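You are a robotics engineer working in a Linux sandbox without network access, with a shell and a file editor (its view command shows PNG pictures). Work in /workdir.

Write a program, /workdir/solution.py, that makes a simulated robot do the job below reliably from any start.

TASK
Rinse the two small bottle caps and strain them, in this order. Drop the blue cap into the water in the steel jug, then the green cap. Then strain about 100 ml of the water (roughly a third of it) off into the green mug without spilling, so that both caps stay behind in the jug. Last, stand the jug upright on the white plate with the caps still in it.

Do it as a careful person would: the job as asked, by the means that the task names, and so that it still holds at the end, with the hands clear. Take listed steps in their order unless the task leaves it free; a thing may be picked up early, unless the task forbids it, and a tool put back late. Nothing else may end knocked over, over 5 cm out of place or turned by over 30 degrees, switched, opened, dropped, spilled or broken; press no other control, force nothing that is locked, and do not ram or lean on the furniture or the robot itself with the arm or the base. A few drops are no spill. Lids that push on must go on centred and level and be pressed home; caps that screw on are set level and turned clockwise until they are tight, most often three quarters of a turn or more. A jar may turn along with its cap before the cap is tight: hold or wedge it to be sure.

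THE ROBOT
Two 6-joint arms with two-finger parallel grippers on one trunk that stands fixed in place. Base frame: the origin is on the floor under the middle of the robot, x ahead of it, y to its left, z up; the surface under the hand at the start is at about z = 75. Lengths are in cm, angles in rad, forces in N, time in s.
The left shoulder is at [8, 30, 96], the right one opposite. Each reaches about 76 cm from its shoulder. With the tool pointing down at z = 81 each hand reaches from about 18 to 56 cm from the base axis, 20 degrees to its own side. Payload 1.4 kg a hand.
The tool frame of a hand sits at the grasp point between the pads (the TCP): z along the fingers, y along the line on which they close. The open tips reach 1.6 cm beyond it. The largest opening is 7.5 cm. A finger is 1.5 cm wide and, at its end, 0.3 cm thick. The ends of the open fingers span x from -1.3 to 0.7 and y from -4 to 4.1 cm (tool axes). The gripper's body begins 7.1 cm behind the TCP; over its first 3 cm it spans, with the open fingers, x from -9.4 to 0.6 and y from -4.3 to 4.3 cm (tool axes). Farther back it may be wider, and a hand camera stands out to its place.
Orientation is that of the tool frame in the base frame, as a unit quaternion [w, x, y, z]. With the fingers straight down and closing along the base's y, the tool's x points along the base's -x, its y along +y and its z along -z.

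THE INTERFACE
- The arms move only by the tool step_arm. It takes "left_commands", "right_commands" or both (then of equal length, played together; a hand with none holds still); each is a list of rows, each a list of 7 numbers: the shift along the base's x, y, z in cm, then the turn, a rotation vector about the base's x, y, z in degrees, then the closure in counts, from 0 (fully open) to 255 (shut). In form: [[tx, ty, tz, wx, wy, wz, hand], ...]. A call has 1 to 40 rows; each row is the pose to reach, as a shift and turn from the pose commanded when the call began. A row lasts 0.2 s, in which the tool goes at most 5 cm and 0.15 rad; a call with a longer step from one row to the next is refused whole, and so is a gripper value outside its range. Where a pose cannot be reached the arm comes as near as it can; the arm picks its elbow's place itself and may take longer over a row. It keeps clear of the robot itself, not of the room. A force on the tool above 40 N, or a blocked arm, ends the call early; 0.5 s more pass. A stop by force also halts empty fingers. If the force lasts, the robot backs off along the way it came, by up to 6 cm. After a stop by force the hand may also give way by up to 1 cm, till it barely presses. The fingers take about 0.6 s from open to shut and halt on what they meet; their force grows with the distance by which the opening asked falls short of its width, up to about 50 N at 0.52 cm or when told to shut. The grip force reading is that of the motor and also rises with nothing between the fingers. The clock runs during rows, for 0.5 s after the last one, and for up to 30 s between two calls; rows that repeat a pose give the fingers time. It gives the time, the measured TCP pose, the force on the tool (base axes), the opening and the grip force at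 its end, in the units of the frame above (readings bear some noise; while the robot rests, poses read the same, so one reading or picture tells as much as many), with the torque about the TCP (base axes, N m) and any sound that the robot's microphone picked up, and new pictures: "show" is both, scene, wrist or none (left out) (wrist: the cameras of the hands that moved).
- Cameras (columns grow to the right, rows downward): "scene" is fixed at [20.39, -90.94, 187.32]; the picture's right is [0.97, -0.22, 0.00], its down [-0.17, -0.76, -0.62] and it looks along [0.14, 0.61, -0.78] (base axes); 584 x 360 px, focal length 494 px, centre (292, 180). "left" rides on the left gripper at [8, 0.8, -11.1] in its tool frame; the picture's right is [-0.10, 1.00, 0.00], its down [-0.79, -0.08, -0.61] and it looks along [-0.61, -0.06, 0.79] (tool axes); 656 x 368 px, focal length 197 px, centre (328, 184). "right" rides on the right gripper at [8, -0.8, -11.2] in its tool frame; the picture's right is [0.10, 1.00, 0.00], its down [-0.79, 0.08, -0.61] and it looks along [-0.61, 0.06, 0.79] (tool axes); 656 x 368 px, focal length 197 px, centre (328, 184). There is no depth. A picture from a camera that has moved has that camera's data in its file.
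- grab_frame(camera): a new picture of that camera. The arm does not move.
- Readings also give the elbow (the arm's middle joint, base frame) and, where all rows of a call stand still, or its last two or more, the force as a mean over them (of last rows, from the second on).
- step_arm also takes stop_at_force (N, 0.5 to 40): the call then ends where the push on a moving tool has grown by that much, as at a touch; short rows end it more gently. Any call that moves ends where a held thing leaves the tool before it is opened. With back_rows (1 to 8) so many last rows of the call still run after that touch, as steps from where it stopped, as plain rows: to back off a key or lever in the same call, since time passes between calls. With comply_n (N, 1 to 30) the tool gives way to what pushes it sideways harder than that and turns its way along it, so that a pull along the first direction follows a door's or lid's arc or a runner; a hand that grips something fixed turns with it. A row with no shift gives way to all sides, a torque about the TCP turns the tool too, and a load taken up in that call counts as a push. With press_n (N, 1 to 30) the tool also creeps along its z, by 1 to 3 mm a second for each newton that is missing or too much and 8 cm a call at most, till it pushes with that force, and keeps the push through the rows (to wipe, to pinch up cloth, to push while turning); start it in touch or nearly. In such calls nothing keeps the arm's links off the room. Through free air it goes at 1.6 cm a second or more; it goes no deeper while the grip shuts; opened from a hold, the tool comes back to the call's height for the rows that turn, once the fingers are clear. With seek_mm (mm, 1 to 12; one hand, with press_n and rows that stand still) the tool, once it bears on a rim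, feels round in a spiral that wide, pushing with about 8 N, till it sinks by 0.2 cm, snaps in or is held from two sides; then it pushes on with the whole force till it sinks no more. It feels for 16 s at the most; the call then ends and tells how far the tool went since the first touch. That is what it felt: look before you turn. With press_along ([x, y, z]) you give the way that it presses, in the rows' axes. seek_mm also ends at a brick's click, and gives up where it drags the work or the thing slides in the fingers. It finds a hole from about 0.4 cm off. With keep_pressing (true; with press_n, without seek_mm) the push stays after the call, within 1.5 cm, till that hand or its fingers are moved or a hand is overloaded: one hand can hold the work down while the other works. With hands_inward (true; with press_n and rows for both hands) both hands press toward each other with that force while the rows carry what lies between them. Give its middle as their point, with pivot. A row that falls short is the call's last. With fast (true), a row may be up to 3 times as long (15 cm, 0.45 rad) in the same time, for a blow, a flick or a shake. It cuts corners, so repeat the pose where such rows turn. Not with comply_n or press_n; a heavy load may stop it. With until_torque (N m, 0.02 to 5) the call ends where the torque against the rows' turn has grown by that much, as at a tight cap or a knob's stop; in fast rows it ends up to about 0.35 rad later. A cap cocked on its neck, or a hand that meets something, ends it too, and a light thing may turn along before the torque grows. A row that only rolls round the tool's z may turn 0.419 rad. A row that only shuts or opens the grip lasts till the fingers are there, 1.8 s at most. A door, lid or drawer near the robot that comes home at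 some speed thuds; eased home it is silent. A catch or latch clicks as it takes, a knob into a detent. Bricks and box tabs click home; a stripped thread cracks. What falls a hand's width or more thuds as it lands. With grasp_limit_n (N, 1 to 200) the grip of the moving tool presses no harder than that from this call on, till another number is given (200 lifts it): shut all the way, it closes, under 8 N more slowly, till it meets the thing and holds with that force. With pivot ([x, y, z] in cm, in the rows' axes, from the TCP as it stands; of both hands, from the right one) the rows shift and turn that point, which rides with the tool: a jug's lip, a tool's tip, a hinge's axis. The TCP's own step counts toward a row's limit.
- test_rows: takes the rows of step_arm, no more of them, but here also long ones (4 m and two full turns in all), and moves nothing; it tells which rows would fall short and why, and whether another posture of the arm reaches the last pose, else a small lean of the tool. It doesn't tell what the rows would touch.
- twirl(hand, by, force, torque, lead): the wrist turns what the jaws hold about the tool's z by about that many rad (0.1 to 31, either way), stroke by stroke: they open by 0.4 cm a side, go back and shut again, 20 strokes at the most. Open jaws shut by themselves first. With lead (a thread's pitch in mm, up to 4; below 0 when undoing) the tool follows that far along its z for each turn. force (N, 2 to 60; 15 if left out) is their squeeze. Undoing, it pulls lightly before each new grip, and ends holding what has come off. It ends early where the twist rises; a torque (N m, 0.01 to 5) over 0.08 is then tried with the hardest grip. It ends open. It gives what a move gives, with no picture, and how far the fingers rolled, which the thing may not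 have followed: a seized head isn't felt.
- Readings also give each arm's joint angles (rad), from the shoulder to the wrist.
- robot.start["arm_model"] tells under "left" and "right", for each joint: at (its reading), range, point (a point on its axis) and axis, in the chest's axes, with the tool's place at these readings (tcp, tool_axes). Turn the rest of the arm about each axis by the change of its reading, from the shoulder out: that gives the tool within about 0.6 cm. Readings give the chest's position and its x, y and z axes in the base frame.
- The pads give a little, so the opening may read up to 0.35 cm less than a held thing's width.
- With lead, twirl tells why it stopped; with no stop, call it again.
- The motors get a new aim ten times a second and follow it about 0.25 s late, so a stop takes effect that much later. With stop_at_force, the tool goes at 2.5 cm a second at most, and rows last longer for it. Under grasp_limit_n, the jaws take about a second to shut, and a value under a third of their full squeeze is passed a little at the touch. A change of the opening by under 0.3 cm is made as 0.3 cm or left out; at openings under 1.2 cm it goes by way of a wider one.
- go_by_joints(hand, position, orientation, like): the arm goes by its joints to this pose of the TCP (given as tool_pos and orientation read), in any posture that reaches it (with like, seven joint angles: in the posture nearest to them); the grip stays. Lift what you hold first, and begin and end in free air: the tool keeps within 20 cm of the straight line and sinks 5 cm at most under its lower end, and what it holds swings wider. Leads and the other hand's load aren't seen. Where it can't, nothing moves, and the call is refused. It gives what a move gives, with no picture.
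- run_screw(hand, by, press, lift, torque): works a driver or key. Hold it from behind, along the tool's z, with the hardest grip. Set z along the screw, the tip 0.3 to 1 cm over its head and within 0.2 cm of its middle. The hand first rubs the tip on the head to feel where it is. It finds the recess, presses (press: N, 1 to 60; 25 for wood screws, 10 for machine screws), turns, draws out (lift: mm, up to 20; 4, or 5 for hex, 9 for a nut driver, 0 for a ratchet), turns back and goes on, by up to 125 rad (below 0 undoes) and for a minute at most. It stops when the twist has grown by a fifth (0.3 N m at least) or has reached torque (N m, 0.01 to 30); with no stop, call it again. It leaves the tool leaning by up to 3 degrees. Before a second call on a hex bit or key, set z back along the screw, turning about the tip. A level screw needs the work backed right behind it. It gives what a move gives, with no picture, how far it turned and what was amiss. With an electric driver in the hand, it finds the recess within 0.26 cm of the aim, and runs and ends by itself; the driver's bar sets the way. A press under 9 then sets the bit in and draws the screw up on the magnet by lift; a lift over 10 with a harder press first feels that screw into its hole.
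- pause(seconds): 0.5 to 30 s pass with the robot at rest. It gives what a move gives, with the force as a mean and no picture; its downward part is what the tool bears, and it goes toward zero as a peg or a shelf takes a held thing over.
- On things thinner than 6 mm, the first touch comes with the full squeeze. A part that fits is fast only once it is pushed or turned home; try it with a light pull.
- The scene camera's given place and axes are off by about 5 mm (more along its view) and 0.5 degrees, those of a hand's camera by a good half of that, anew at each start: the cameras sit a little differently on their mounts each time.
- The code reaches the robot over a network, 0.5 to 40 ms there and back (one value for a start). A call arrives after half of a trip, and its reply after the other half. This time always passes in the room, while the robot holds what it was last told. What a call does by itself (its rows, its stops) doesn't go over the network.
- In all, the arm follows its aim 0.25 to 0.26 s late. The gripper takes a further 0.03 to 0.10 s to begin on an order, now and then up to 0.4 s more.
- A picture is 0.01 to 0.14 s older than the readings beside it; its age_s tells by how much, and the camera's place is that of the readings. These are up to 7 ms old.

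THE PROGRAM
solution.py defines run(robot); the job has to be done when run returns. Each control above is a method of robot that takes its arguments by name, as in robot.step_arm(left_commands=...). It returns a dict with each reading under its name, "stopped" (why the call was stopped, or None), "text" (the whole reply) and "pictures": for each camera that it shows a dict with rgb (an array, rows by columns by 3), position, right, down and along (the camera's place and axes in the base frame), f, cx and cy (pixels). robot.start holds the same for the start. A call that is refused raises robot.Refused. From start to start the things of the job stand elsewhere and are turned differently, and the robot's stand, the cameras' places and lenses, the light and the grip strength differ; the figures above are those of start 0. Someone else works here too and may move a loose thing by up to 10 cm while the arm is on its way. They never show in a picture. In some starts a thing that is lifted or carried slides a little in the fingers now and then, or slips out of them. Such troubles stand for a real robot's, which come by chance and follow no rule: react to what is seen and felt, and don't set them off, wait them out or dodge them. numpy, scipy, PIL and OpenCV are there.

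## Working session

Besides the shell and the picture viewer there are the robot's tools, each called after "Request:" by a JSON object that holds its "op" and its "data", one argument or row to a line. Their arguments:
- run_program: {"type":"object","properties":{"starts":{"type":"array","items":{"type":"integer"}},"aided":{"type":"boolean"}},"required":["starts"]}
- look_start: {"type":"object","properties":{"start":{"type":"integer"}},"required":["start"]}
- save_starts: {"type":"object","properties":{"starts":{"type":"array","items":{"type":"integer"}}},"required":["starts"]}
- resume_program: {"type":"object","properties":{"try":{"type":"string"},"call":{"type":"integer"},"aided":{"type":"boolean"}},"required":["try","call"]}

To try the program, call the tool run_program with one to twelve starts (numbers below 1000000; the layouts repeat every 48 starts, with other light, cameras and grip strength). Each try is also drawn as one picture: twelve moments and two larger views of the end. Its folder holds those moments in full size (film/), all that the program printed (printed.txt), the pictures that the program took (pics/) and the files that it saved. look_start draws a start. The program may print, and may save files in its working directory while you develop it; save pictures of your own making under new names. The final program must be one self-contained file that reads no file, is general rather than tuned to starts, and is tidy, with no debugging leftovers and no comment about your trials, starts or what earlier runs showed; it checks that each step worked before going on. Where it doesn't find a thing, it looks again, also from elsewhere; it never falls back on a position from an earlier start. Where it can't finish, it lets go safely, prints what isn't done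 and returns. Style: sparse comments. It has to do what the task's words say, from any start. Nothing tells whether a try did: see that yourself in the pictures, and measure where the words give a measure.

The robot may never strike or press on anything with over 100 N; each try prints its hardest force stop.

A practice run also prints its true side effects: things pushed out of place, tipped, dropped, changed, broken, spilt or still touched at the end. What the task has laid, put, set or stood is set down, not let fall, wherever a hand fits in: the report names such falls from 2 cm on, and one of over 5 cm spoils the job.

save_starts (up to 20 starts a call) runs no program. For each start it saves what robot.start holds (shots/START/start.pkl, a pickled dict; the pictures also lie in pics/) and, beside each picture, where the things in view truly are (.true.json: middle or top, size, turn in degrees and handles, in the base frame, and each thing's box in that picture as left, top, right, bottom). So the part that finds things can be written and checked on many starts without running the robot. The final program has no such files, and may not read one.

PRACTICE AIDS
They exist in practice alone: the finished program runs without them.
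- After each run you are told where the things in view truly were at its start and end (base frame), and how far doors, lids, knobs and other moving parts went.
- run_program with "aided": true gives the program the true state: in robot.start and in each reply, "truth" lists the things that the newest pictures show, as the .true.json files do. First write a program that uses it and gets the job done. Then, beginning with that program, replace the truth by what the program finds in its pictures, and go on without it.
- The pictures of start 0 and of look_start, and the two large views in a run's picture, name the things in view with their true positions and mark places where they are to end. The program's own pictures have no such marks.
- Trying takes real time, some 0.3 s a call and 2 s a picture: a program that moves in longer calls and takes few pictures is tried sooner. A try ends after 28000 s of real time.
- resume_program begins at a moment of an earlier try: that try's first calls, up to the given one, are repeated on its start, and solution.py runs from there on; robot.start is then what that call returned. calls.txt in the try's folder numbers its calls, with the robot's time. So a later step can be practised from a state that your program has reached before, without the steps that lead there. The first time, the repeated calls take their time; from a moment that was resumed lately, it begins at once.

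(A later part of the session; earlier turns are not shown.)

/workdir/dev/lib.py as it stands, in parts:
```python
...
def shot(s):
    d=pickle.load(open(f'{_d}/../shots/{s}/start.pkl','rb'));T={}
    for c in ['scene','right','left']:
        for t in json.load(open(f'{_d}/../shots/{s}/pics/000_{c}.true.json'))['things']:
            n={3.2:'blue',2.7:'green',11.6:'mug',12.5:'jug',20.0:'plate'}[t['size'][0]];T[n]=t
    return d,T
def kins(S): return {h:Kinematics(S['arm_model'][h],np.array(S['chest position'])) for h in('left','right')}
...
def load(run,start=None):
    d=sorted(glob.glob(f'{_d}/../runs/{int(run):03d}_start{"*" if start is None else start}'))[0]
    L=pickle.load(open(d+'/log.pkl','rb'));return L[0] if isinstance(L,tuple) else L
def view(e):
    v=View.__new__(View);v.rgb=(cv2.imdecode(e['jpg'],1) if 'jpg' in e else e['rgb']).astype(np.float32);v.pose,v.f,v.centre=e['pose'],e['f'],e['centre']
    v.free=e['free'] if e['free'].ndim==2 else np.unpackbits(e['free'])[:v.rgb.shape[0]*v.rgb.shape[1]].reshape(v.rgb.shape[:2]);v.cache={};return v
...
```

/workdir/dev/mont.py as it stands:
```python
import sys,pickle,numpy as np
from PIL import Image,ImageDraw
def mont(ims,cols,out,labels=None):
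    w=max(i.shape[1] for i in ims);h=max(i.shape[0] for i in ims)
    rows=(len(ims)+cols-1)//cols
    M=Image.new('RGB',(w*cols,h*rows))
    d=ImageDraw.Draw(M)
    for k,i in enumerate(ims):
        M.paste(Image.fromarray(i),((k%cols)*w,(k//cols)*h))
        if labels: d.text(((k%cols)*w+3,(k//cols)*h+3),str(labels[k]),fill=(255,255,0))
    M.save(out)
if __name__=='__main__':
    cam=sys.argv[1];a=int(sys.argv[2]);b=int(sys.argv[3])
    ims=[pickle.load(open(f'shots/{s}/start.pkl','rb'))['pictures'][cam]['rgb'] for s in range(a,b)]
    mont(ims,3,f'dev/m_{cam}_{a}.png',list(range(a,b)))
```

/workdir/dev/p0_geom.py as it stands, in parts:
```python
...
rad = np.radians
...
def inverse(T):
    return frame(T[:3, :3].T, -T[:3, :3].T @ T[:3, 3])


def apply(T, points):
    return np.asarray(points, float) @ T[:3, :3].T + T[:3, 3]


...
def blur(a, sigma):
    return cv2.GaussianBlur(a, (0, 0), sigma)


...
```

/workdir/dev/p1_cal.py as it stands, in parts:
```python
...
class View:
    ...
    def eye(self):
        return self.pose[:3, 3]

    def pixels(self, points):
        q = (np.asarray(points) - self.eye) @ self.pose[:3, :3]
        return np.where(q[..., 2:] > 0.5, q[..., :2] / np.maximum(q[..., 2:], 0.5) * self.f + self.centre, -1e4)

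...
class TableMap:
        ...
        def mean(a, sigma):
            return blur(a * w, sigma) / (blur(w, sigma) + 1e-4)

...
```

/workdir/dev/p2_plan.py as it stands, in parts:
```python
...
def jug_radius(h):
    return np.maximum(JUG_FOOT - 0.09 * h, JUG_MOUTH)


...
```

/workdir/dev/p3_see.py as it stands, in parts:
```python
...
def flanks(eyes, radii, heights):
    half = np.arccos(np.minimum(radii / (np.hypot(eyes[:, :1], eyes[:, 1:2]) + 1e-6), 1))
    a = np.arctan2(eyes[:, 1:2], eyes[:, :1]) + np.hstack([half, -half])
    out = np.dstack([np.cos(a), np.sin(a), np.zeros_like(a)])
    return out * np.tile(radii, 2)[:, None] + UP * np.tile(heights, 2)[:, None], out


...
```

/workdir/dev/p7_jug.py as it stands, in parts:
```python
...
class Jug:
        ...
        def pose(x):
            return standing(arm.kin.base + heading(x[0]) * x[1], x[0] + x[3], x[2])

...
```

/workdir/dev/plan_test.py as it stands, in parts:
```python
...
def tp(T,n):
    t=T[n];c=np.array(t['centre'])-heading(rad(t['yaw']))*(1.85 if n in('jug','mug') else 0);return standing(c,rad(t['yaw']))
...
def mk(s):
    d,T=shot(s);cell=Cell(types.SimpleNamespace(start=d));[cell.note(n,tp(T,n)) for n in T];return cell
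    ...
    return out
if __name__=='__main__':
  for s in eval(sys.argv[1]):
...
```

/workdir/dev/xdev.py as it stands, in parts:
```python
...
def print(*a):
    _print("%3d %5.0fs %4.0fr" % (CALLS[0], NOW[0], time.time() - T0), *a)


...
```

View /workdir/dev/v.png

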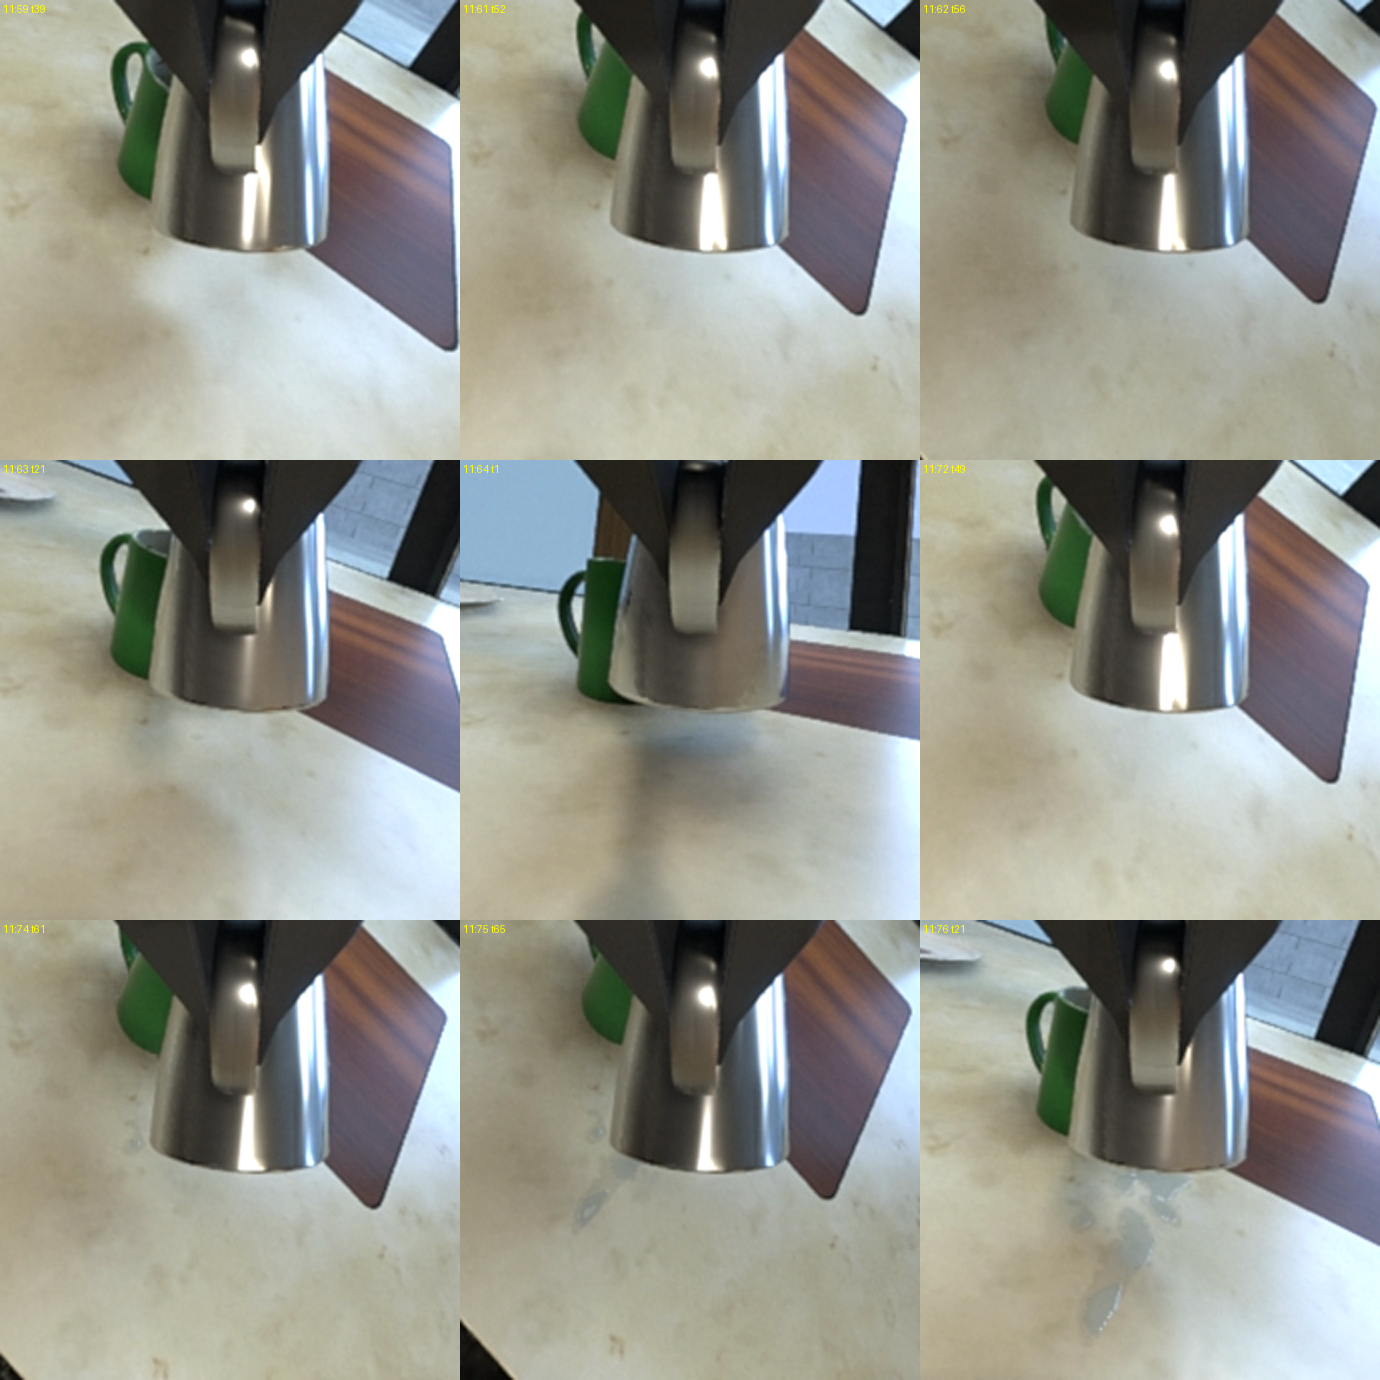

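```bash
cd /workdir; cat > dev/t61.py <<'E'
import sys;sys.path.insert(0,'dev')
from plan_test import *
c=mk(0);k=c.kinematics['right'];print(k.base,k.shoulder,k.length,k.wrist,k.range.T)
rows=[]
for s in range(36):
    d,T=shot(s);K=kins(d);m=tp(T,'mug')[:3,3]
    rows.append((min(np.linalg.norm((m-k.base)[:2]) for k in K.values()),s,m[:2],K['right'].base[:2],K['right'].shoulder))
for r in sorted(rows): print('%.1f'%r[0],*r[1:])
E
python3 dev/t61.py
```

```text
[  5.99 -30.     0.  ] [ 2. 96.] [26.4  25.23  7.4 ] [ -4.4    0.01 -16.63] [[-2.58 -1.54  0.03 -1.54  0.03 -2.06]
 [ 3.02  2.06  3.05  1.54  3.11  2.06]]
39.5 33 [ 45.22 -25.29] [  6. -30.] [ 2.   96.01]
40.0 1 [ 46.02 -30.4 ] [  6. -30.] [ 2. 96.]
40.4 9 [40.01 -8.27] [  6.01 -29.99] [ 2. 96.]
40.6 5 [ 46.58 -28.62] [  5.99 -30.01] [ 2. 96.]
41.1 0 [ 45.23 -42.34] [  5.99 -30.  ] [ 2. 96.]
42.3 21 [ 48.14 -26.27] [  6.02 -30.  ] [ 2.   96.01]
42.4 25 [ 47.71 -22.55] [  5.99 -29.99] [ 2. 96.]
43.6 15 [ 47.07 -15.46] [  6. -30.] [ 2.   96.01]
43.7 32 [ 49.56 -27.35] [  5.99 -29.98] [ 2.   96.01]
44.0 29 [ 49.48 -36.58] [  6. -30.] [ 2. 96.]
44.1 4 [ 50.12 -31.29] [  6.02 -30.  ] [ 2.   95.99]
44.3 10 [ 45.8  -10.53] [  5.99 -29.99] [ 2.   96.01]
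45.5 35 [ 47.78 -12.06] [  5.98 -29.99] [ 2.   96.01]
46.2 14 [ 49.8  -15.19] [  6.02 -30.  ] [ 2.   96.01]
46.5 6 [ 49.97 -14.75] [  6.   -29.98] [ 2. 96.]
46.7 18 [ 51.99 -21.73] [  6.   -29.99] [ 2.   96.02]
47.2 7 [ 53.11 -33.02] [  5.99 -29.99] [ 2.   95.99]
47.6 31 [ 53.64 -29.88] [  6.   -29.99] [ 2. 96.]
47.9 26 [ 52.54 -18.57] [  6.02 -30.01] [ 2.   96.01]
48.2 34 [ 54.18 -29.32] [  5.97 -30.  ] [ 2. 96.]
48.2 24 [49.75 -9.7 ] [  5.99 -29.99] [ 2. 96.]
48.5 19 [ 51.75 -13.9 ] [  6. -30.] [ 2.   96.02]
49.1 28 [ 54.02 -19.89] [  5.98 -30.  ] [ 2.   95.99]
49.2 12 [ 51.27 -10.84] [  6.01 -30.  ] [ 2. 96.]
50.5 22 [ 56.36 -25.74] [  6.   -29.99] [ 2.   95.99]
50.8 27 [ 54.75 -15.8 ] [  6.01 -29.99] [ 2.   96.01]
51.2 8 [49.86  3.57] [  5.98 -30.02] [ 2. 96.]
52.2 16 [ 55.16 -12.57] [  6.   -30.01] [ 2. 96.]
53.0 17 [50.85 -1.7 ] [  6.   -29.99] [ 2.   96.01]
54.0 23 [56.03 -9.66] [  6.01 -30.  ] [ 2.   96.01]
54.2 3 [ 59.22 -19.7 ] [  5.99 -30.  ] [ 2.   95.99]
54.6 2 [ 56.86 -10.25] [  6. -30.] [ 2.   96.02]
55.1 13 [ 57.77 -11.07] [  6.01 -29.99] [ 2.   96.02]
60.5 30 [ 66.27 -24.76] [  6. -30.] [ 2. 96.]
62.2 20 [ 67.93 -24.38] [  6.   -29.98] [ 2.   95.99]
64.3 11 [ 67.89 -12.52] [  5.99 -30.  ] [ 2.   95.99]
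```

```bash
cd /workdir; cat > dev/hang.py <<'E'
import sys;sys.path.insert(0,'dev')
from lib import *
def frames(runs=((20,2),(20,20),(20,9),(20,11))):
    """sequences of (index, view with camera in the as-taken jug frame, as-taken jug frame in the world, truth)"""
    for run,st in runs:
        L=load(run,st);seq=[];cam=None
        for i,e in enumerate(L):
            n=[n for n in e['notes'] if n[0]=='droop']
            if not n: continue
            v=view(e);W=v.pose@inverse(n[0][1]);v.pose=n[0][1];v.free=np.ones_like(v.free)
            if cam is None or not np.allclose(cam,v.pose):
                if seq: yield (run,st),seq
                seq=[];cam=v.pose
            seq.append((i,v,W,e['truth'].get('jug')))
        if seq: yield (run,st),seq
    L=load(19,2);seq=[]
    for i,e in enumerate(L):
        v=view(e);W=e['things']['jug'];v.pose=inverse(W)@v.pose;v.free=np.ones_like(v.free);seq.append((i,v,W,e['truth']['jug']))
    yield (19,2),seq
E
cat > dev/t62.py <<'E'
from hang import *
PIV=np.array([7.4,0,8.0])
def slid(X):
    P=np.tile(np.eye(4),(len(X),1,1));R=Rotation.from_rotvec(X[:,3:4]*[0,-1,0]).as_matrix()
    P[:,:3,:3]=R;P[:,:3,3]=PIV-R@PIV+X[:,:3];return P
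a=np.linspace(-1.3,1.3,41);foot=np.c_[4.25*np.cos(a),4.25*np.sin(a),0*a]
h=np.linspace(.5,5,10);eye=np.array([[19,0,5.5]])
fl,fo=flanks(eye,jug_radius(h),h);pts=np.vstack([foot,fl[0]])
def fit(v,x0):
    img=blur(np.log(v.rgb+10),.6)
    u0=v.pixels(apply(slid(x0[None])[0],pts));t=np.vstack([np.gradient(u0[s],axis=0) for s in(np.s_[:41],np.s_[41:51],np.s_[51:])]);n=t[:,::-1]*[1,-1];n/=np.linalg.norm(n,axis=1,keepdims=True)
    def score(X,r):
        P=slid(X);u=v.pixels(pts@P[:,:3,:3].transpose(0,2,1)+P[:,None,:3,3])
        A,B=(cv2.remap(img,(u+s*r*n).astype(np.float32),None,cv2.INTER_LINEAR) for s in(-1,1))
        return np.tanh(np.linalg.norm(A-B,axis=2)/C).mean(1)
    dice=np.random.default_rng(0);sp=np.array([.2,.15,.6,rad(5)])
    X=x0+dice.normal(size=(6000,4))*sp
    def merit(X,r): return score(X,r)-W*(((X-x0)/sp)**2).sum(1)
    for sc,r in((.3,1.5),(.15,1.2),(.08,1),(.04,1)):
        X=X[np.argsort(-merit(X,r))[:50]];X=np.vstack([X,np.repeat(X,30,0)+dice.normal(size=(1500,4))*sp*sc])
    x=X[np.argmax(merit(X,1))];return x,score(x[None],1)[0]
C,W=float(sys.argv[1]),float(sys.argv[2])
if __name__=='__main__':
  for key,seq in frames():
    print(key);x=np.zeros(4)
    for i,v,Wd,t in seq:
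        x,s=fit(v,x*[0,0,1,1]);J=Wd@slid(x[None])[0]
        print('  ',i,x[:3],'%5.1f'%np.degrees(x[3]),'s %.2f'%s,'tilt %.1f true %d'%(np.degrees(np.arccos(J[2,2])),t['tilt']),apply(J,[1.85,0,5.5])-t['centre'])
E
cd dev; PYTHONPATH=. python3 t62.py 0.4 0.004 > /tmp/o.txt; wc -l /tmp/o.txt; head -120 /tmp/o.txt
```

```text
0 /tmp/o.txtTraceback (most recent call last):
  File "/workdir/dev/t62.py", line 1, in <module>
    from hang import *
  File "/workdir/dev/hang.py", line 2, in <module>
    from lib import *
  File "/workdir/dev/lib.py", line 3, in <module>
    for _f in sorted(glob.glob(_d+'/p[0-9]_*.py')): exec(compile(open(_f).read(),_f,'exec'),globals())
                                                    ~~~~^^^^^^^^^^^^^^^^^^^^^^^^^^^^^^^^^^^^^^^^^^^^^^
  File "/workdir/dev/p0_geom.py", line 4, in <module>
    import cv2
ModuleNotFoundError: No module named 'cv2'
```

```bash
cd /workdir; python3 dev/t62.py 0.4 0.004 > /tmp/o.txt; wc -l /tmp/o.txt; head -125 /tmp/o.txt
```

```text
250 /tmp/o.txt
(20, 2)
   50 [ 0.29 -0.01 -0.02]  -2.3 s 0.48 tilt 2.5 true 0 [ 1.88 -0.02  0.2 ]
   51 [ 0.16 -0.01  0.05]  -1.3 s 0.55 tilt 1.9 true 1 [ 1.85 -0.07  0.15]
   52 [ 0.16 -0.01  0.01]  -1.6 s 0.55 tilt 2.2 true 1 [ 1.85 -0.06  0.14]
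   53 [ 0.09 -0.06 -0.03]  -1.8 s 0.73 tilt 2.2 true 2 [ 1.57  0.26 -0.05]
   54 [0.01 0.04 0.17]   0.3 s 0.93 tilt 0.4 true 0 [1.59 0.28 0.01]
   55 [0.06 0.05 0.11]  -0.4 s 0.87 tilt 0.9 true 0 [1.51 0.39 0.12]
   56 [ 0.37 -0.02  0.01]  -2.2 s 0.88 tilt 2.6 true 0 [1.35 0.58 0.19]
   58 [ 0.07 -0.04  0.18]  -0.5 s 0.82 tilt 31.4 true 32 [1.64 0.29 0.23]
   59 [ 0.11 -0.03  0.18]  -0.6 s 0.88 tilt 37.2 true 38 [1.58 0.18 0.29]
   61 [ 0.17 -0.01  0.12]  -1.0 s 0.80 tilt 51.2 true 52 [1.64 0.09 0.42]
   62 [ 0.17 -0.01  0.07]  -1.4 s 0.82 tilt 54.1 true 55 [1.6  0.21 0.35]
   63 [ 0.12 -0.04  0.15]  -0.9 s 0.76 tilt 19.3 true 20 [1.56 0.31 0.24]
   64 [ 0.36 -0.01 -0.04]  -2.5 s 0.85 tilt 2.6 true 1 [1.47 0.54 0.16]
   66 [ 0.4  -0.01 -0.01]  -2.3 s 0.86 tilt 2.3 true 0 [1.28 0.53 0.07]
   67 [ 0.31 -0.    0.03]  -1.8 s 0.86 tilt 1.8 true 0 [1.34 0.41 0.05]
   68 [ 0.11 -0.02  0.  ]  -1.3 s 0.89 tilt 1.8 true 1 [ 1.5   0.33 -0.01]
   69 [ 0.11 -0.02 -0.03]  -1.6 s 0.89 tilt 2.1 true 1 [ 1.52  0.34 -0.02]
   70 [ 0.09 -0.02  0.24]  -0.2 s 0.70 tilt 0.8 true 0 [1.45 0.33 0.15]
(20, 2)
   78 [ 0.18 -0.06  0.31]  -0.3 s 0.53 tilt 0.2 true 0 [1.65 0.32 0.32]
   79 [ 0.29 -0.03  0.11]  -1.1 s 0.86 tilt 1.0 true 0 [1.56 0.36 0.07]
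   80 [ 0.33 -0.04  0.07]  -1.5 s 0.87 tilt 1.4 true 0 [1.55 0.38 0.08]
   81 [ 0.15 -0.01  0.08]  -0.7 s 0.82 tilt 0.5 true 1 [1.79 0.18 0.09]
   82 [0.21 0.02 0.17]  -0.2 s 0.86 tilt 1.7 true 2 [1.68 0.21 0.15]
   83 [0.26 0.02 0.17]  -0.4 s 0.87 tilt 1.9 true 2 [1.64 0.23 0.16]
   85 [ 0.27 -0.04  0.23]  -0.5 s 0.83 tilt 39.7 true 40 [1.65 0.05 0.2 ]
   86 [ 0.25 -0.03  0.26]  -0.1 s 0.77 tilt 47.4 true 47 [1.61 0.18 0.11]
   88 [ 0.32 -0.04  0.21]  -0.7 s 0.83 tilt 57.9 true 58 [1.63 0.08 0.26]
   89 [ 0.32 -0.03  0.19]  -0.8 s 0.83 tilt 61.2 true 62 [1.71 0.07 0.2 ]
   90 [ 0.25 -0.05  0.27]  -0.3 s 0.81 tilt 18.6 true 19 [1.57 0.18 0.24]
   91 [0.12 0.02 0.21]   0.4 s 0.88 tilt 0.6 true 1 [1.7  0.29 0.11]
   93 [0.13 0.02 0.19]   0.1 s 0.89 tilt 1.0 true 1 [1.74 0.2  0.09]
   94 [0.18 0.01 0.17]  -0.1 s 0.89 tilt 1.2 true 1 [1.66 0.24 0.13]
   95 [ 0.28 -0.04  0.1 ]  -1.1 s 0.89 tilt 3.1 true 2 [ 1.56  0.26 -0.02]
   96 [ 0.3  -0.03  0.11]  -1.0 s 0.89 tilt 2.5 true 1 [ 1.56  0.22 -0.05]
   97 [ 0.41 -0.04 -0.02]  -2.3 s 0.71 tilt 3.8 true 1 [ 1.5   0.26 -0.02]
(20, 2)
   105 [ 0.18  0.03 -0.15]   0.5 s 0.55 tilt 0.6 true 0 [ 1.52  0.39 -0.22]
   106 [ 0.29  0.11 -1.11]   0.9 s 0.70 tilt 1.0 true 2 [1.55 0.34 0.15]
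   107 [ 0.26  0.11 -1.13]   0.8 s 0.70 tilt 0.9 true 2 [1.58 0.32 0.14]
   108 [ 0.19  0.08 -1.21]   0.9 s 0.96 tilt 13.5 true 12 [1.75 0.37 0.1 ]
   109 [ 0.14  0.07 -1.2 ]   1.2 s 0.97 tilt 13.4 true 13 [1.67 0.4  0.01]
   110 [ 0.13  0.07 -1.2 ]   1.2 s 0.96 tilt 13.4 true 13 [1.67 0.4  0.01]
   112 [ 0.21  0.14 -1.1 ]   1.2 s 0.85 tilt 38.5 true 39 [1.69 0.05 0.23]
   113 [ 0.19  0.14 -1.1 ]   1.4 s 0.80 tilt 45.4 true 45 [1.55 0.1  0.16]
   115 [ 0.21  0.14 -1.11]   1.0 s 0.79 tilt 49.1 true 49 [1.57 0.19 0.17]
   116 [ 0.23  0.15 -1.12]   0.9 s 0.80 tilt 52.5 true 53 [ 1.68 -0.    0.25]
   117 [ 0.33  0.13 -1.22]   0.3 s 0.88 tilt 9.7 true 10 [1.5  0.31 0.2 ]
   118 [ 0.16  0.07 -1.25]   0.7 s 0.97 tilt 13.8 true 12 [1.78 0.38 0.15]
   121 [ 0.14  0.07 -1.24]   0.9 s 0.97 tilt 13.5 true 12 [1.78 0.28 0.06]
   122 [-0.05  0.18 -1.04]   3.2 s 0.96 tilt 11.3 true 12 [1.79 0.19 0.1 ]
   123 [ 0.23  0.14 -1.11]   1.6 s 0.96 tilt 13.5 true 13 [1.58 0.23 0.02]
   124 [ 0.26  0.14 -1.16]   1.2 s 0.96 tilt 13.7 true 13 [1.57 0.19 0.01]
   125 [ 0.24  0.13 -1.16]   1.3 s 0.91 tilt 11.3 true 10 [ 1.59  0.29 -0.  ]
(20, 2)
   130 [ 0.06 -0.1   0.31]   0.6 s 0.56 tilt 0.6 true 0 [1.76 0.4  0.27]
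   131 [ 0.25 -0.1   0.  ]  -1.7 s 0.90 tilt 1.4 true 1 [ 1.58  0.4  -0.01]
   132 [ 0.27 -0.11 -0.03]  -2.0 s 0.90 tilt 1.7 true 1 [ 1.57  0.42 -0.01]
   133 [ 0.22 -0.01  0.14]  -0.2 s 0.88 tilt 0.5 true 1 [1.61 0.33 0.16]
   134 [ 0.21 -0.02  0.1 ]  -0.6 s 0.85 tilt 0.9 true 1 [1.59 0.32 0.12]
   135 [ 0.21 -0.01  0.13]  -0.3 s 0.85 tilt 0.7 true 1 [1.58 0.32 0.13]
   137 [ 0.26 -0.08  0.16]  -0.8 s 0.79 tilt 51.6 true 52 [1.67 0.05 0.19]
   138 [ 0.31 -0.08  0.07]  -1.5 s 0.82 tilt 57.2 true 59 [1.7  0.05 0.1 ]
   140 [ 0.34 -0.08  0.1 ]  -1.3 s 0.84 tilt 61.8 true 63 [1.64 0.01 0.23]
   141 [ 0.32 -0.07  0.12]  -1.2 s 0.84 tilt 65.3 true 66 [1.65 0.05 0.25]
   142 [ 0.24 -0.09  0.25]  -0.4 s 0.79 tilt 19.6 true 20 [1.56 0.25 0.23]
   143 [ 0.4   0.04 -0.03]   0.1 s 0.82 tilt 0.4 true 2 [1.45 0.44 0.17]
   145 [ 0.4   0.04 -0.02]   0.2 s 0.83 tilt 0.4 true 2 [1.45 0.34 0.17]
   146 [0.35 0.04 0.01]   0.5 s 0.81 tilt 0.6 true 2 [1.56 0.4  0.14]
   147 [ 0.2   0.04 -0.  ]   0.9 s 0.87 tilt 2.2 true 1 [1.62 0.22 0.03]
   148 [0.24 0.05 0.01]   0.9 s 0.89 tilt 1.5 true 1 [1.59 0.17 0.  ]
   149 [0.2  0.03 0.18]   1.4 s 0.69 tilt 1.8 true 1 [1.58 0.24 0.19]
(20, 2)
   157 [ 0.15 -0.02  0.13]   1.7 s 0.47 tilt 1.8 true 0 [ 1.47  0.25 -0.05]
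   158 [0.17 0.04 0.14]  -0.9 s 0.89 tilt 1.0 true 0 [1.52 0.33 0.02]
   159 [0.18 0.05 0.15]  -0.9 s 0.89 tilt 0.9 true 0 [1.51 0.33 0.02]
   160 [0.22 0.   0.15]  -1.3 s 0.79 tilt 2.1 true 1 [1.4  0.22 0.15]
   161 [0.1  0.08 0.03]  -2.1 s 0.83 tilt 2.2 true 0 [1.48 0.14 0.03]
   162 [0.09 0.01 0.15]  -1.0 s 0.80 tilt 0.8 true 0 [1.47 0.27 0.06]
   164 [0.12 0.02 0.13]  -1.2 s 0.81 tilt 1.0 true 0 [1.45 0.26 0.07]
   165 [0.11 0.02 0.11]  -1.4 s 0.80 tilt 1.2 true 0 [1.46 0.26 0.06]
   166 [0.14 0.01 0.28]  -0.1 s 0.61 tilt 0.4 true 0 [1.48 0.13 0.11]
   167 [0.31 0.02 0.03]  -2.3 s 0.66 tilt 2.4 true 0 [1.45 0.06 0.15]
   168 [0.24 0.05 0.09]  -1.8 s 0.70 tilt 2.3 true 1 [1.49 0.1  0.16]
(20, 2)
   173 [ 0.11 -0.11  0.05]   0.7 s 0.47 tilt 0.5 true 0 [1.81 0.27 0.2 ]
   174 [ 0.28  0.02 -0.11]  -1.5 s 0.60 tilt 1.2 true 1 [1.65 0.14 0.05]
   175 [ 0.32  0.02 -0.18]  -2.1 s 0.59 tilt 1.9 true 1 [1.64 0.14 0.04]
   176 [-0.06  0.01 -0.09]  -0.4 s 0.78 tilt 1.0 true 0 [ 1.77  0.35 -0.17]
   177 [ 0.11  0.01 -0.16]  -1.6 s 0.72 tilt 1.4 true 1 [ 1.72  0.31 -0.1 ]
   179 [ 0.2  -0.   -0.21]  -1.9 s 0.70 tilt 2.2 true 1 [ 1.73  0.39 -0.01]
(20, 20)
   41 [ 0.05  0.02 -0.07]   1.9 s 0.48 tilt 1.9 true 0 [-0.53 -0.96 -0.1 ]
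   42 [ 0.05  0.02 -0.07]  -0.7 s 0.60 tilt 0.7 true 1 [-0.56 -0.83  0.25]
   43 [ 0.04  0.02 -0.07]  -0.7 s 0.60 tilt 0.6 true 1 [-0.56 -0.82  0.24]
   44 [ 0.35 -0.   -0.06]  -1.8 s 0.71 tilt 2.2 true 4 [-0.82 -0.72  0.39]
   45 [ 0.23  0.09 -0.07]  -1.4 s 0.79 tilt 2.7 true 4 [-0.84 -0.64  0.17]
   46 [ 0.28  0.08 -0.1 ]  -1.6 s 0.76 tilt 1.8 true 3 [-0.88 -0.63  0.2 ]
   47 [ 0.22  0.09 -0.1 ]  -1.4 s 0.76 tilt 2.0 true 3 [-0.85 -0.67  0.08]
   49 [ 0.14  0.09 -0.13]  -1.8 s 0.91 tilt 32.9 true 35 [-0.88 -0.83  0.26]
   50 [ 0.14  0.09 -0.11]  -1.7 s 0.93 tilt 39.5 true 41 [-0.87 -0.86  0.27]
   52 [ 0.09  0.08 -0.07]  -1.1 s 0.93 tilt 53.8 true 55 [-0.82 -0.92  0.2 ]
   53 [ 0.09  0.07 -0.03]  -0.8 s 0.94 tilt 57.6 true 58 [-0.77 -0.93  0.24]
   54 [ 0.08  0.12 -0.12]  -1.4 s 0.87 tilt 21.8 true 23 [-0.76 -0.78  0.25]
   55 [ 0.31  0.11 -0.15]  -2.0 s 0.67 tilt 1.5 true 3 [-0.87 -0.62  0.26]
   56 [ 0.32  0.11 -0.17]  -2.2 s 0.67 tilt 1.3 true 3 [-0.88 -0.62  0.26]
   57 [ 0.31  0.11 -0.17]  -2.1 s 0.67 tilt 1.4 true 3 [-0.87 -0.63  0.25]
   58 [0.27 0.12 0.1 ]  -0.2 s 0.65 tilt 3.6 true 4 [-0.91 -0.57  0.32]
   59 [0.27 0.12 0.11]  -0.1 s 0.65 tilt 3.7 true 4 [-0.92 -0.57  0.33]
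   60 [ 0.25  0.1  -0.02]  -0.8 s 0.76 tilt 2.7 true 3 [-0.85 -0.63  0.18]
(20, 20)
   68 [ 0.12 -0.02  0.06]   0.4 s 0.60 tilt 0.4 true 0 [-0.78 -0.46  0.08]
   69 [0.12 0.01 0.06]  -0.2 s 0.94 tilt 0.5 true 1 [-0.81 -0.72  0.19]
   70 [0.11 0.01 0.03]  -0.5 s 0.94 tilt 0.5 true 1 [-0.79 -0.73  0.19]
   71 [ 0.07  0.03 -0.09]   1.8 s 0.94 tilt 2.1 true 3 [-0.81 -0.69  0.16]
   72 [ 0.08  0.04 -0.03]   2.2 s 0.96 tilt 1.4 true 1 [-0.86 -0.64  0.14]
   73 [ 0.07  0.04 -0.04]   2.2 s 0.96 tilt 1.5 true 1 [-0.85 -0.65  0.14]
   75 [ 0.06 -0.    0.02]   2.1 s 0.82 tilt 40.0 true 41 [-0.85 -0.97  0.38]
   76 [-0.05 -0.06 -0.06]   2.1 s 0.86 tilt 46.8 true 48 [-0.93 -0.81  0.09]
   78 [ 0.09  0.01 -0.13]   0.7 s 0.91 tilt 57.3 true 59 [-0.94 -0.96  0.2 ]
   79 [ 0.05  0.01 -0.15]   0.7 s 0.91 tilt 60.1 true 62 [-0.91 -0.92  0.26]
   80 [0.   0.06 0.11]   3.3 s 0.93 tilt 20.3 true 20 [-0.9  -0.81  0.2 ]
   81 [ 0.1   0.04 -0.04]   2.1 s 0.96 tilt 1.3 true 1 [-0.89 -0.73  0.07]
   82 [ 0.08  0.04 -0.06]   1.9 s 0.96 tilt 1.4 true 1 [-0.87 -0.74  0.07]
```

```bash
cd /workdir; tail -n +126 /tmp/o.txt | awk 'NR%2==0 || /^\(/' | cut -c1-90; cat > dev/t63.py <<'E'
from hang import *
import t62
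from t62 import slid,pts
# mean oriented edge profile along the silhouette, in high-contrast frames without slides, after a fit
acc=[];ims=[]
for key,seq in frames():
    if key[0]==19: continue
    x=np.zeros(4)
    for i,v,Wd,t in seq:
        if t['tilt']<30: continue
        x,s=t62.fit(v,x*[0,0,1,1])
        if len(ims)<8 and (key[1],i) in((2,59),(2,113),(20,50),(20,79),(9,65),(9,83),(11,59),(11,75)):
            im=np.clip(v.rgb*1.3,0,255).astype(np.uint8)[70:170,275:395];im=cv2.resize(im,None,fx=6,fy=6,interpolation=cv2.INTER_CUBIC)
            for u in (v.pixels(apply(slid(x[None])[0],pts))-[275,70]+.5)*6-.5: cv2.circle(im,tuple(int(round(a)) for a in u),1,(255,0,0),-1)
            ims.append(im[::-1,::-1].copy())
mont(ims[:6],2,'dev/v.png',['']*6)
E
python3 dev/t63.py 0.4 0.004
```

```text
   84 [-0.12 -0.09 -0.19]   1.2 s 0.93 tilt 2.8 true 1 [-0.59 -0.66 -0.  ]
   86 [-0.11 -0.1  -0.21]   0.9 s 0.82 tilt 0.5 true 2 [-0.56 -0.7   0.04]
(20, 20)
   94 [ 0.15  0.01 -0.47]  -2.0 s 0.57 tilt 2.1 true 0 [-0.62 -0.56 -0.24]
   96 [ 0.12  0.09 -0.15]  -1.7 s 0.71 tilt 1.9 true 0 [-0.81 -0.69  0.11]
   98 [ 0.05  0.13 -0.03]   3.6 s 0.92 tilt 1.9 true 1 [-0.95 -0.55  0.1 ]
   101 [ 0.02  0.08 -0.06]   3.0 s 0.95 tilt 48.4 true 49 [-0.86 -0.91  0.37]
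   104 [ 0.07  0.1  -0.13]   2.3 s 0.95 tilt 59.4 true 61 [-0.91 -1.01  0.28]
   106 [ 0.09  0.18 -0.17]   2.1 s 0.81 tilt 17.6 true 19 [-0.91 -0.78  0.24]
   108 [ 0.03  0.15 -0.04]   3.6 s 0.91 tilt 1.5 true 1 [-0.89 -0.64  0.09]
   110 [-0.12  0.04 -0.23]   2.6 s 0.85 tilt 3.1 true 1 [-0.63 -0.69  0.13]
   112 [-0.1   0.03 -0.22]   2.6 s 0.83 tilt 2.9 true 1 [-0.6  -0.74  0.  ]
(20, 20)
   120 [-0.01 -0.04 -0.04]  -0.4 s 0.68 tilt 0.4 true 0 [-0.53 -0.67 -0.  ]
   122 [-0.13  0.02 -0.14]  -1.5 s 0.91 tilt 1.7 true 0 [-0.56 -0.85 -0.05]
   124 [0.12 0.12 0.04]  -0.3 s 0.93 tilt 0.1 true 0 [-0.85 -0.76  0.08]
   127 [ 0.02  0.02 -0.03]  -1.0 s 0.89 tilt 51.3 true 52 [-0.85 -0.93  0.2 ]
   130 [ 0.13  0.09 -0.12]  -2.2 s 0.90 tilt 61.3 true 63 [-0.79 -0.95  0.32]
   132 [ 0.13  0.13 -0.08]  -2.1 s 0.82 tilt 18.4 true 20 [-0.9  -0.77  0.2 ]
   134 [ 0.11  0.13 -0.01]  -0.7 s 0.93 tilt 0.5 true 0 [-0.83 -0.72  0.09]
   136 [ 0.11  0.1  -0.02]  -0.7 s 0.94 tilt 1.0 true 0 [-0.89 -0.7   0.  ]
   138 [0.24 0.1  0.  ]  -1.2 s 0.76 tilt 1.3 true 1 [-0.84 -0.63  0.14]
(20, 20)
   146 [0.09 0.13 0.36]   0.4 s 0.81 tilt 0.6 true 0 [-0.75 -0.64  0.37]
   148 [0.23 0.13 0.03]  -1.6 s 0.98 tilt 0.8 true 1 [-0.8  -0.42  0.09]
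   150 [ 0.09 -0.04 -0.33]  -0.5 s 0.70 tilt 0.4 true 5 [-0.16 -0.76 -0.  ]
   153 [0.12 0.04 0.04]   3.5 s 0.81 tilt 2.3 true 1 [-0.44 -0.96  0.07]
(20, 9)
   55 [0.15 0.01 0.09]  -1.6 s 0.47 tilt 1.5 true 0 [-1.34 -0.    0.15]
   57 [-0.08  0.02  0.18]  -0.4 s 0.77 tilt 0.5 true 1 [-1.23 -0.03 -0.15]
   59 [ 0.05 -0.03  0.13]  -1.7 s 0.80 tilt 0.2 true 1 [-0.98 -0.11  0.07]
   61 [ 0.01 -0.01  0.28]  -0.1 s 0.79 tilt 1.0 true 1 [-1.01 -0.01  0.12]
   64 [-0.22  0.08 -0.41]  -5.2 s 0.79 tilt 28.0 true 33 [-0.94  0.38 -0.16]
   67 [-0.18  0.03 -0.12]  -3.1 s 0.87 tilt 50.0 true 53 [-0.95  0.34 -0.04]
   69 [-0.11  0.14 -0.46]  -6.0 s 0.77 tilt 15.8 true 22 [-0.84  0.17 -0.06]
   74 [ 0.08 -0.01  0.2 ]  -0.8 s 0.80 tilt 0.2 true 1 [-1.08 -0.06  0.09]
   76 [-0.11 -0.05  0.08]  -0.9 s 0.83 tilt 0.5 true 1 [-1.    0.17 -0.15]
   79 [-0.16 -0.24 -0.39]  -4.9 s 0.77 tilt 39.5 true 44 [-1.22  0.4  -0.22]
   82 [-0.21 -0.24 -0.34]  -3.9 s 0.81 tilt 54.3 true 58 [-1.25  0.27 -0.3 ]
   84 [-0.21 -0.26 -0.4 ]  -4.8 s 0.69 tilt 16.6 true 21 [-1.24  0.45 -0.18]
   89 [-0.11 -0.05  0.12]  -0.5 s 0.83 tilt 0.6 true 1 [-0.96  0.18 -0.11]
   91 [ 0.18 -0.06  0.13]  -1.5 s 0.75 tilt 0.6 true 1 [-1.43  0.09 -0.06]
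   93 [ 0.21 -0.02  0.23]  -1.0 s 0.80 tilt 0.2 true 0 [-1.63 -0.06 -0.22]
(20, 11)
   51 [ 0.01 -0.02 -0.06]  -2.0 s 0.63 tilt 1.6 true 1 [-0.36 -0.78 -0.01]
   53 [0.18 0.02 0.06]  -1.6 s 0.81 tilt 2.5 true 2 [-0.59 -0.92  0.11]
   55 [-0.2  -0.07  0.44]   2.5 s 0.81 tilt 2.6 true 1 [-0.86 -0.89 -0.07]
   58 [ 0.1  -0.04  0.06]  -1.7 s 0.83 tilt 30.4 true 32 [-0.87 -0.81  0.23]
   61 [ 0.18 -0.    0.12]  -1.4 s 0.84 tilt 50.4 true 52 [-0.86 -0.73  0.24]
   63 [ 0.01 -0.05  0.18]  -0.3 s 0.87 tilt 20.2 true 21 [-0.83 -0.83  0.05]
   68 [-0.18 -0.08  0.51]   3.0 s 0.81 tilt 3.1 true 1 [-0.84 -0.89  0.15]
   71 [-0.01 -0.05  0.1 ]  -0.8 s 0.87 tilt 41.6 true 43 [-0.83 -0.72  0.17]
   74 [ 0.06 -0.    0.27]  -0.1 s 0.83 tilt 60.3 true 61 [-0.72 -0.56  0.25]
   76 [-0.06 -0.08  0.21]   0.1 s 0.84 tilt 20.2 true 21 [-0.9  -0.85  0.12]
   81 [-0.17 -0.08  0.46]   2.6 s 0.81 tilt 2.4 true 1 [-0.8  -1.   -0.08]
   83 [-0.02 -0.06 -0.07]  -1.7 s 0.80 tilt 3.0 true 2 [-0.59 -0.89 -0.08]
   85 [-0.08 -0.03  0.08]  -0.6 s 0.80 tilt 1.4 true 0 [-0.12 -0.99 -0.18]
   88 [ 0.09 -0.05 -0.06]  -1.9 s 0.72 tilt 1.1 true 1 [-0.16 -1.06 -0.09]
(19, 2)
   0 [0.23 0.1  0.03]  -2.3 s 0.49 tilt 2.4 true 0 [2.08 0.06 0.28]
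   2 [0.3  0.08 0.11]  -0.2 s 0.67 tilt 0.3 true 2 [1.56 0.04 0.12]
   4 [0.09 0.11 0.59]   8.3 s 0.62 tilt 8.3 true 7 [1.39 0.44 0.33]
   6 [ 0.08  0.28 -0.59]   3.2 s 0.69 tilt 3.6 true 13 [ 2.04  0.31 -0.07]
   8 [0.3  0.12 0.19]   9.9 s 0.66 tilt 9.8 true 12 [1.22 0.58 0.28]
   10 [0.19 0.09 0.22]  10.8 s 0.66 tilt 10.9 true 13 [1.56 0.01 0.11]
   12 [0.28 0.12 0.21]  10.3 s 0.66 tilt 10.2 true 12 [1.21 0.49 0.31]
   14 [ 0.05  0.33 -0.82]   8.3 s 0.71 tilt 8.4 true 19 [ 2.21  0.34 -0.02]
```

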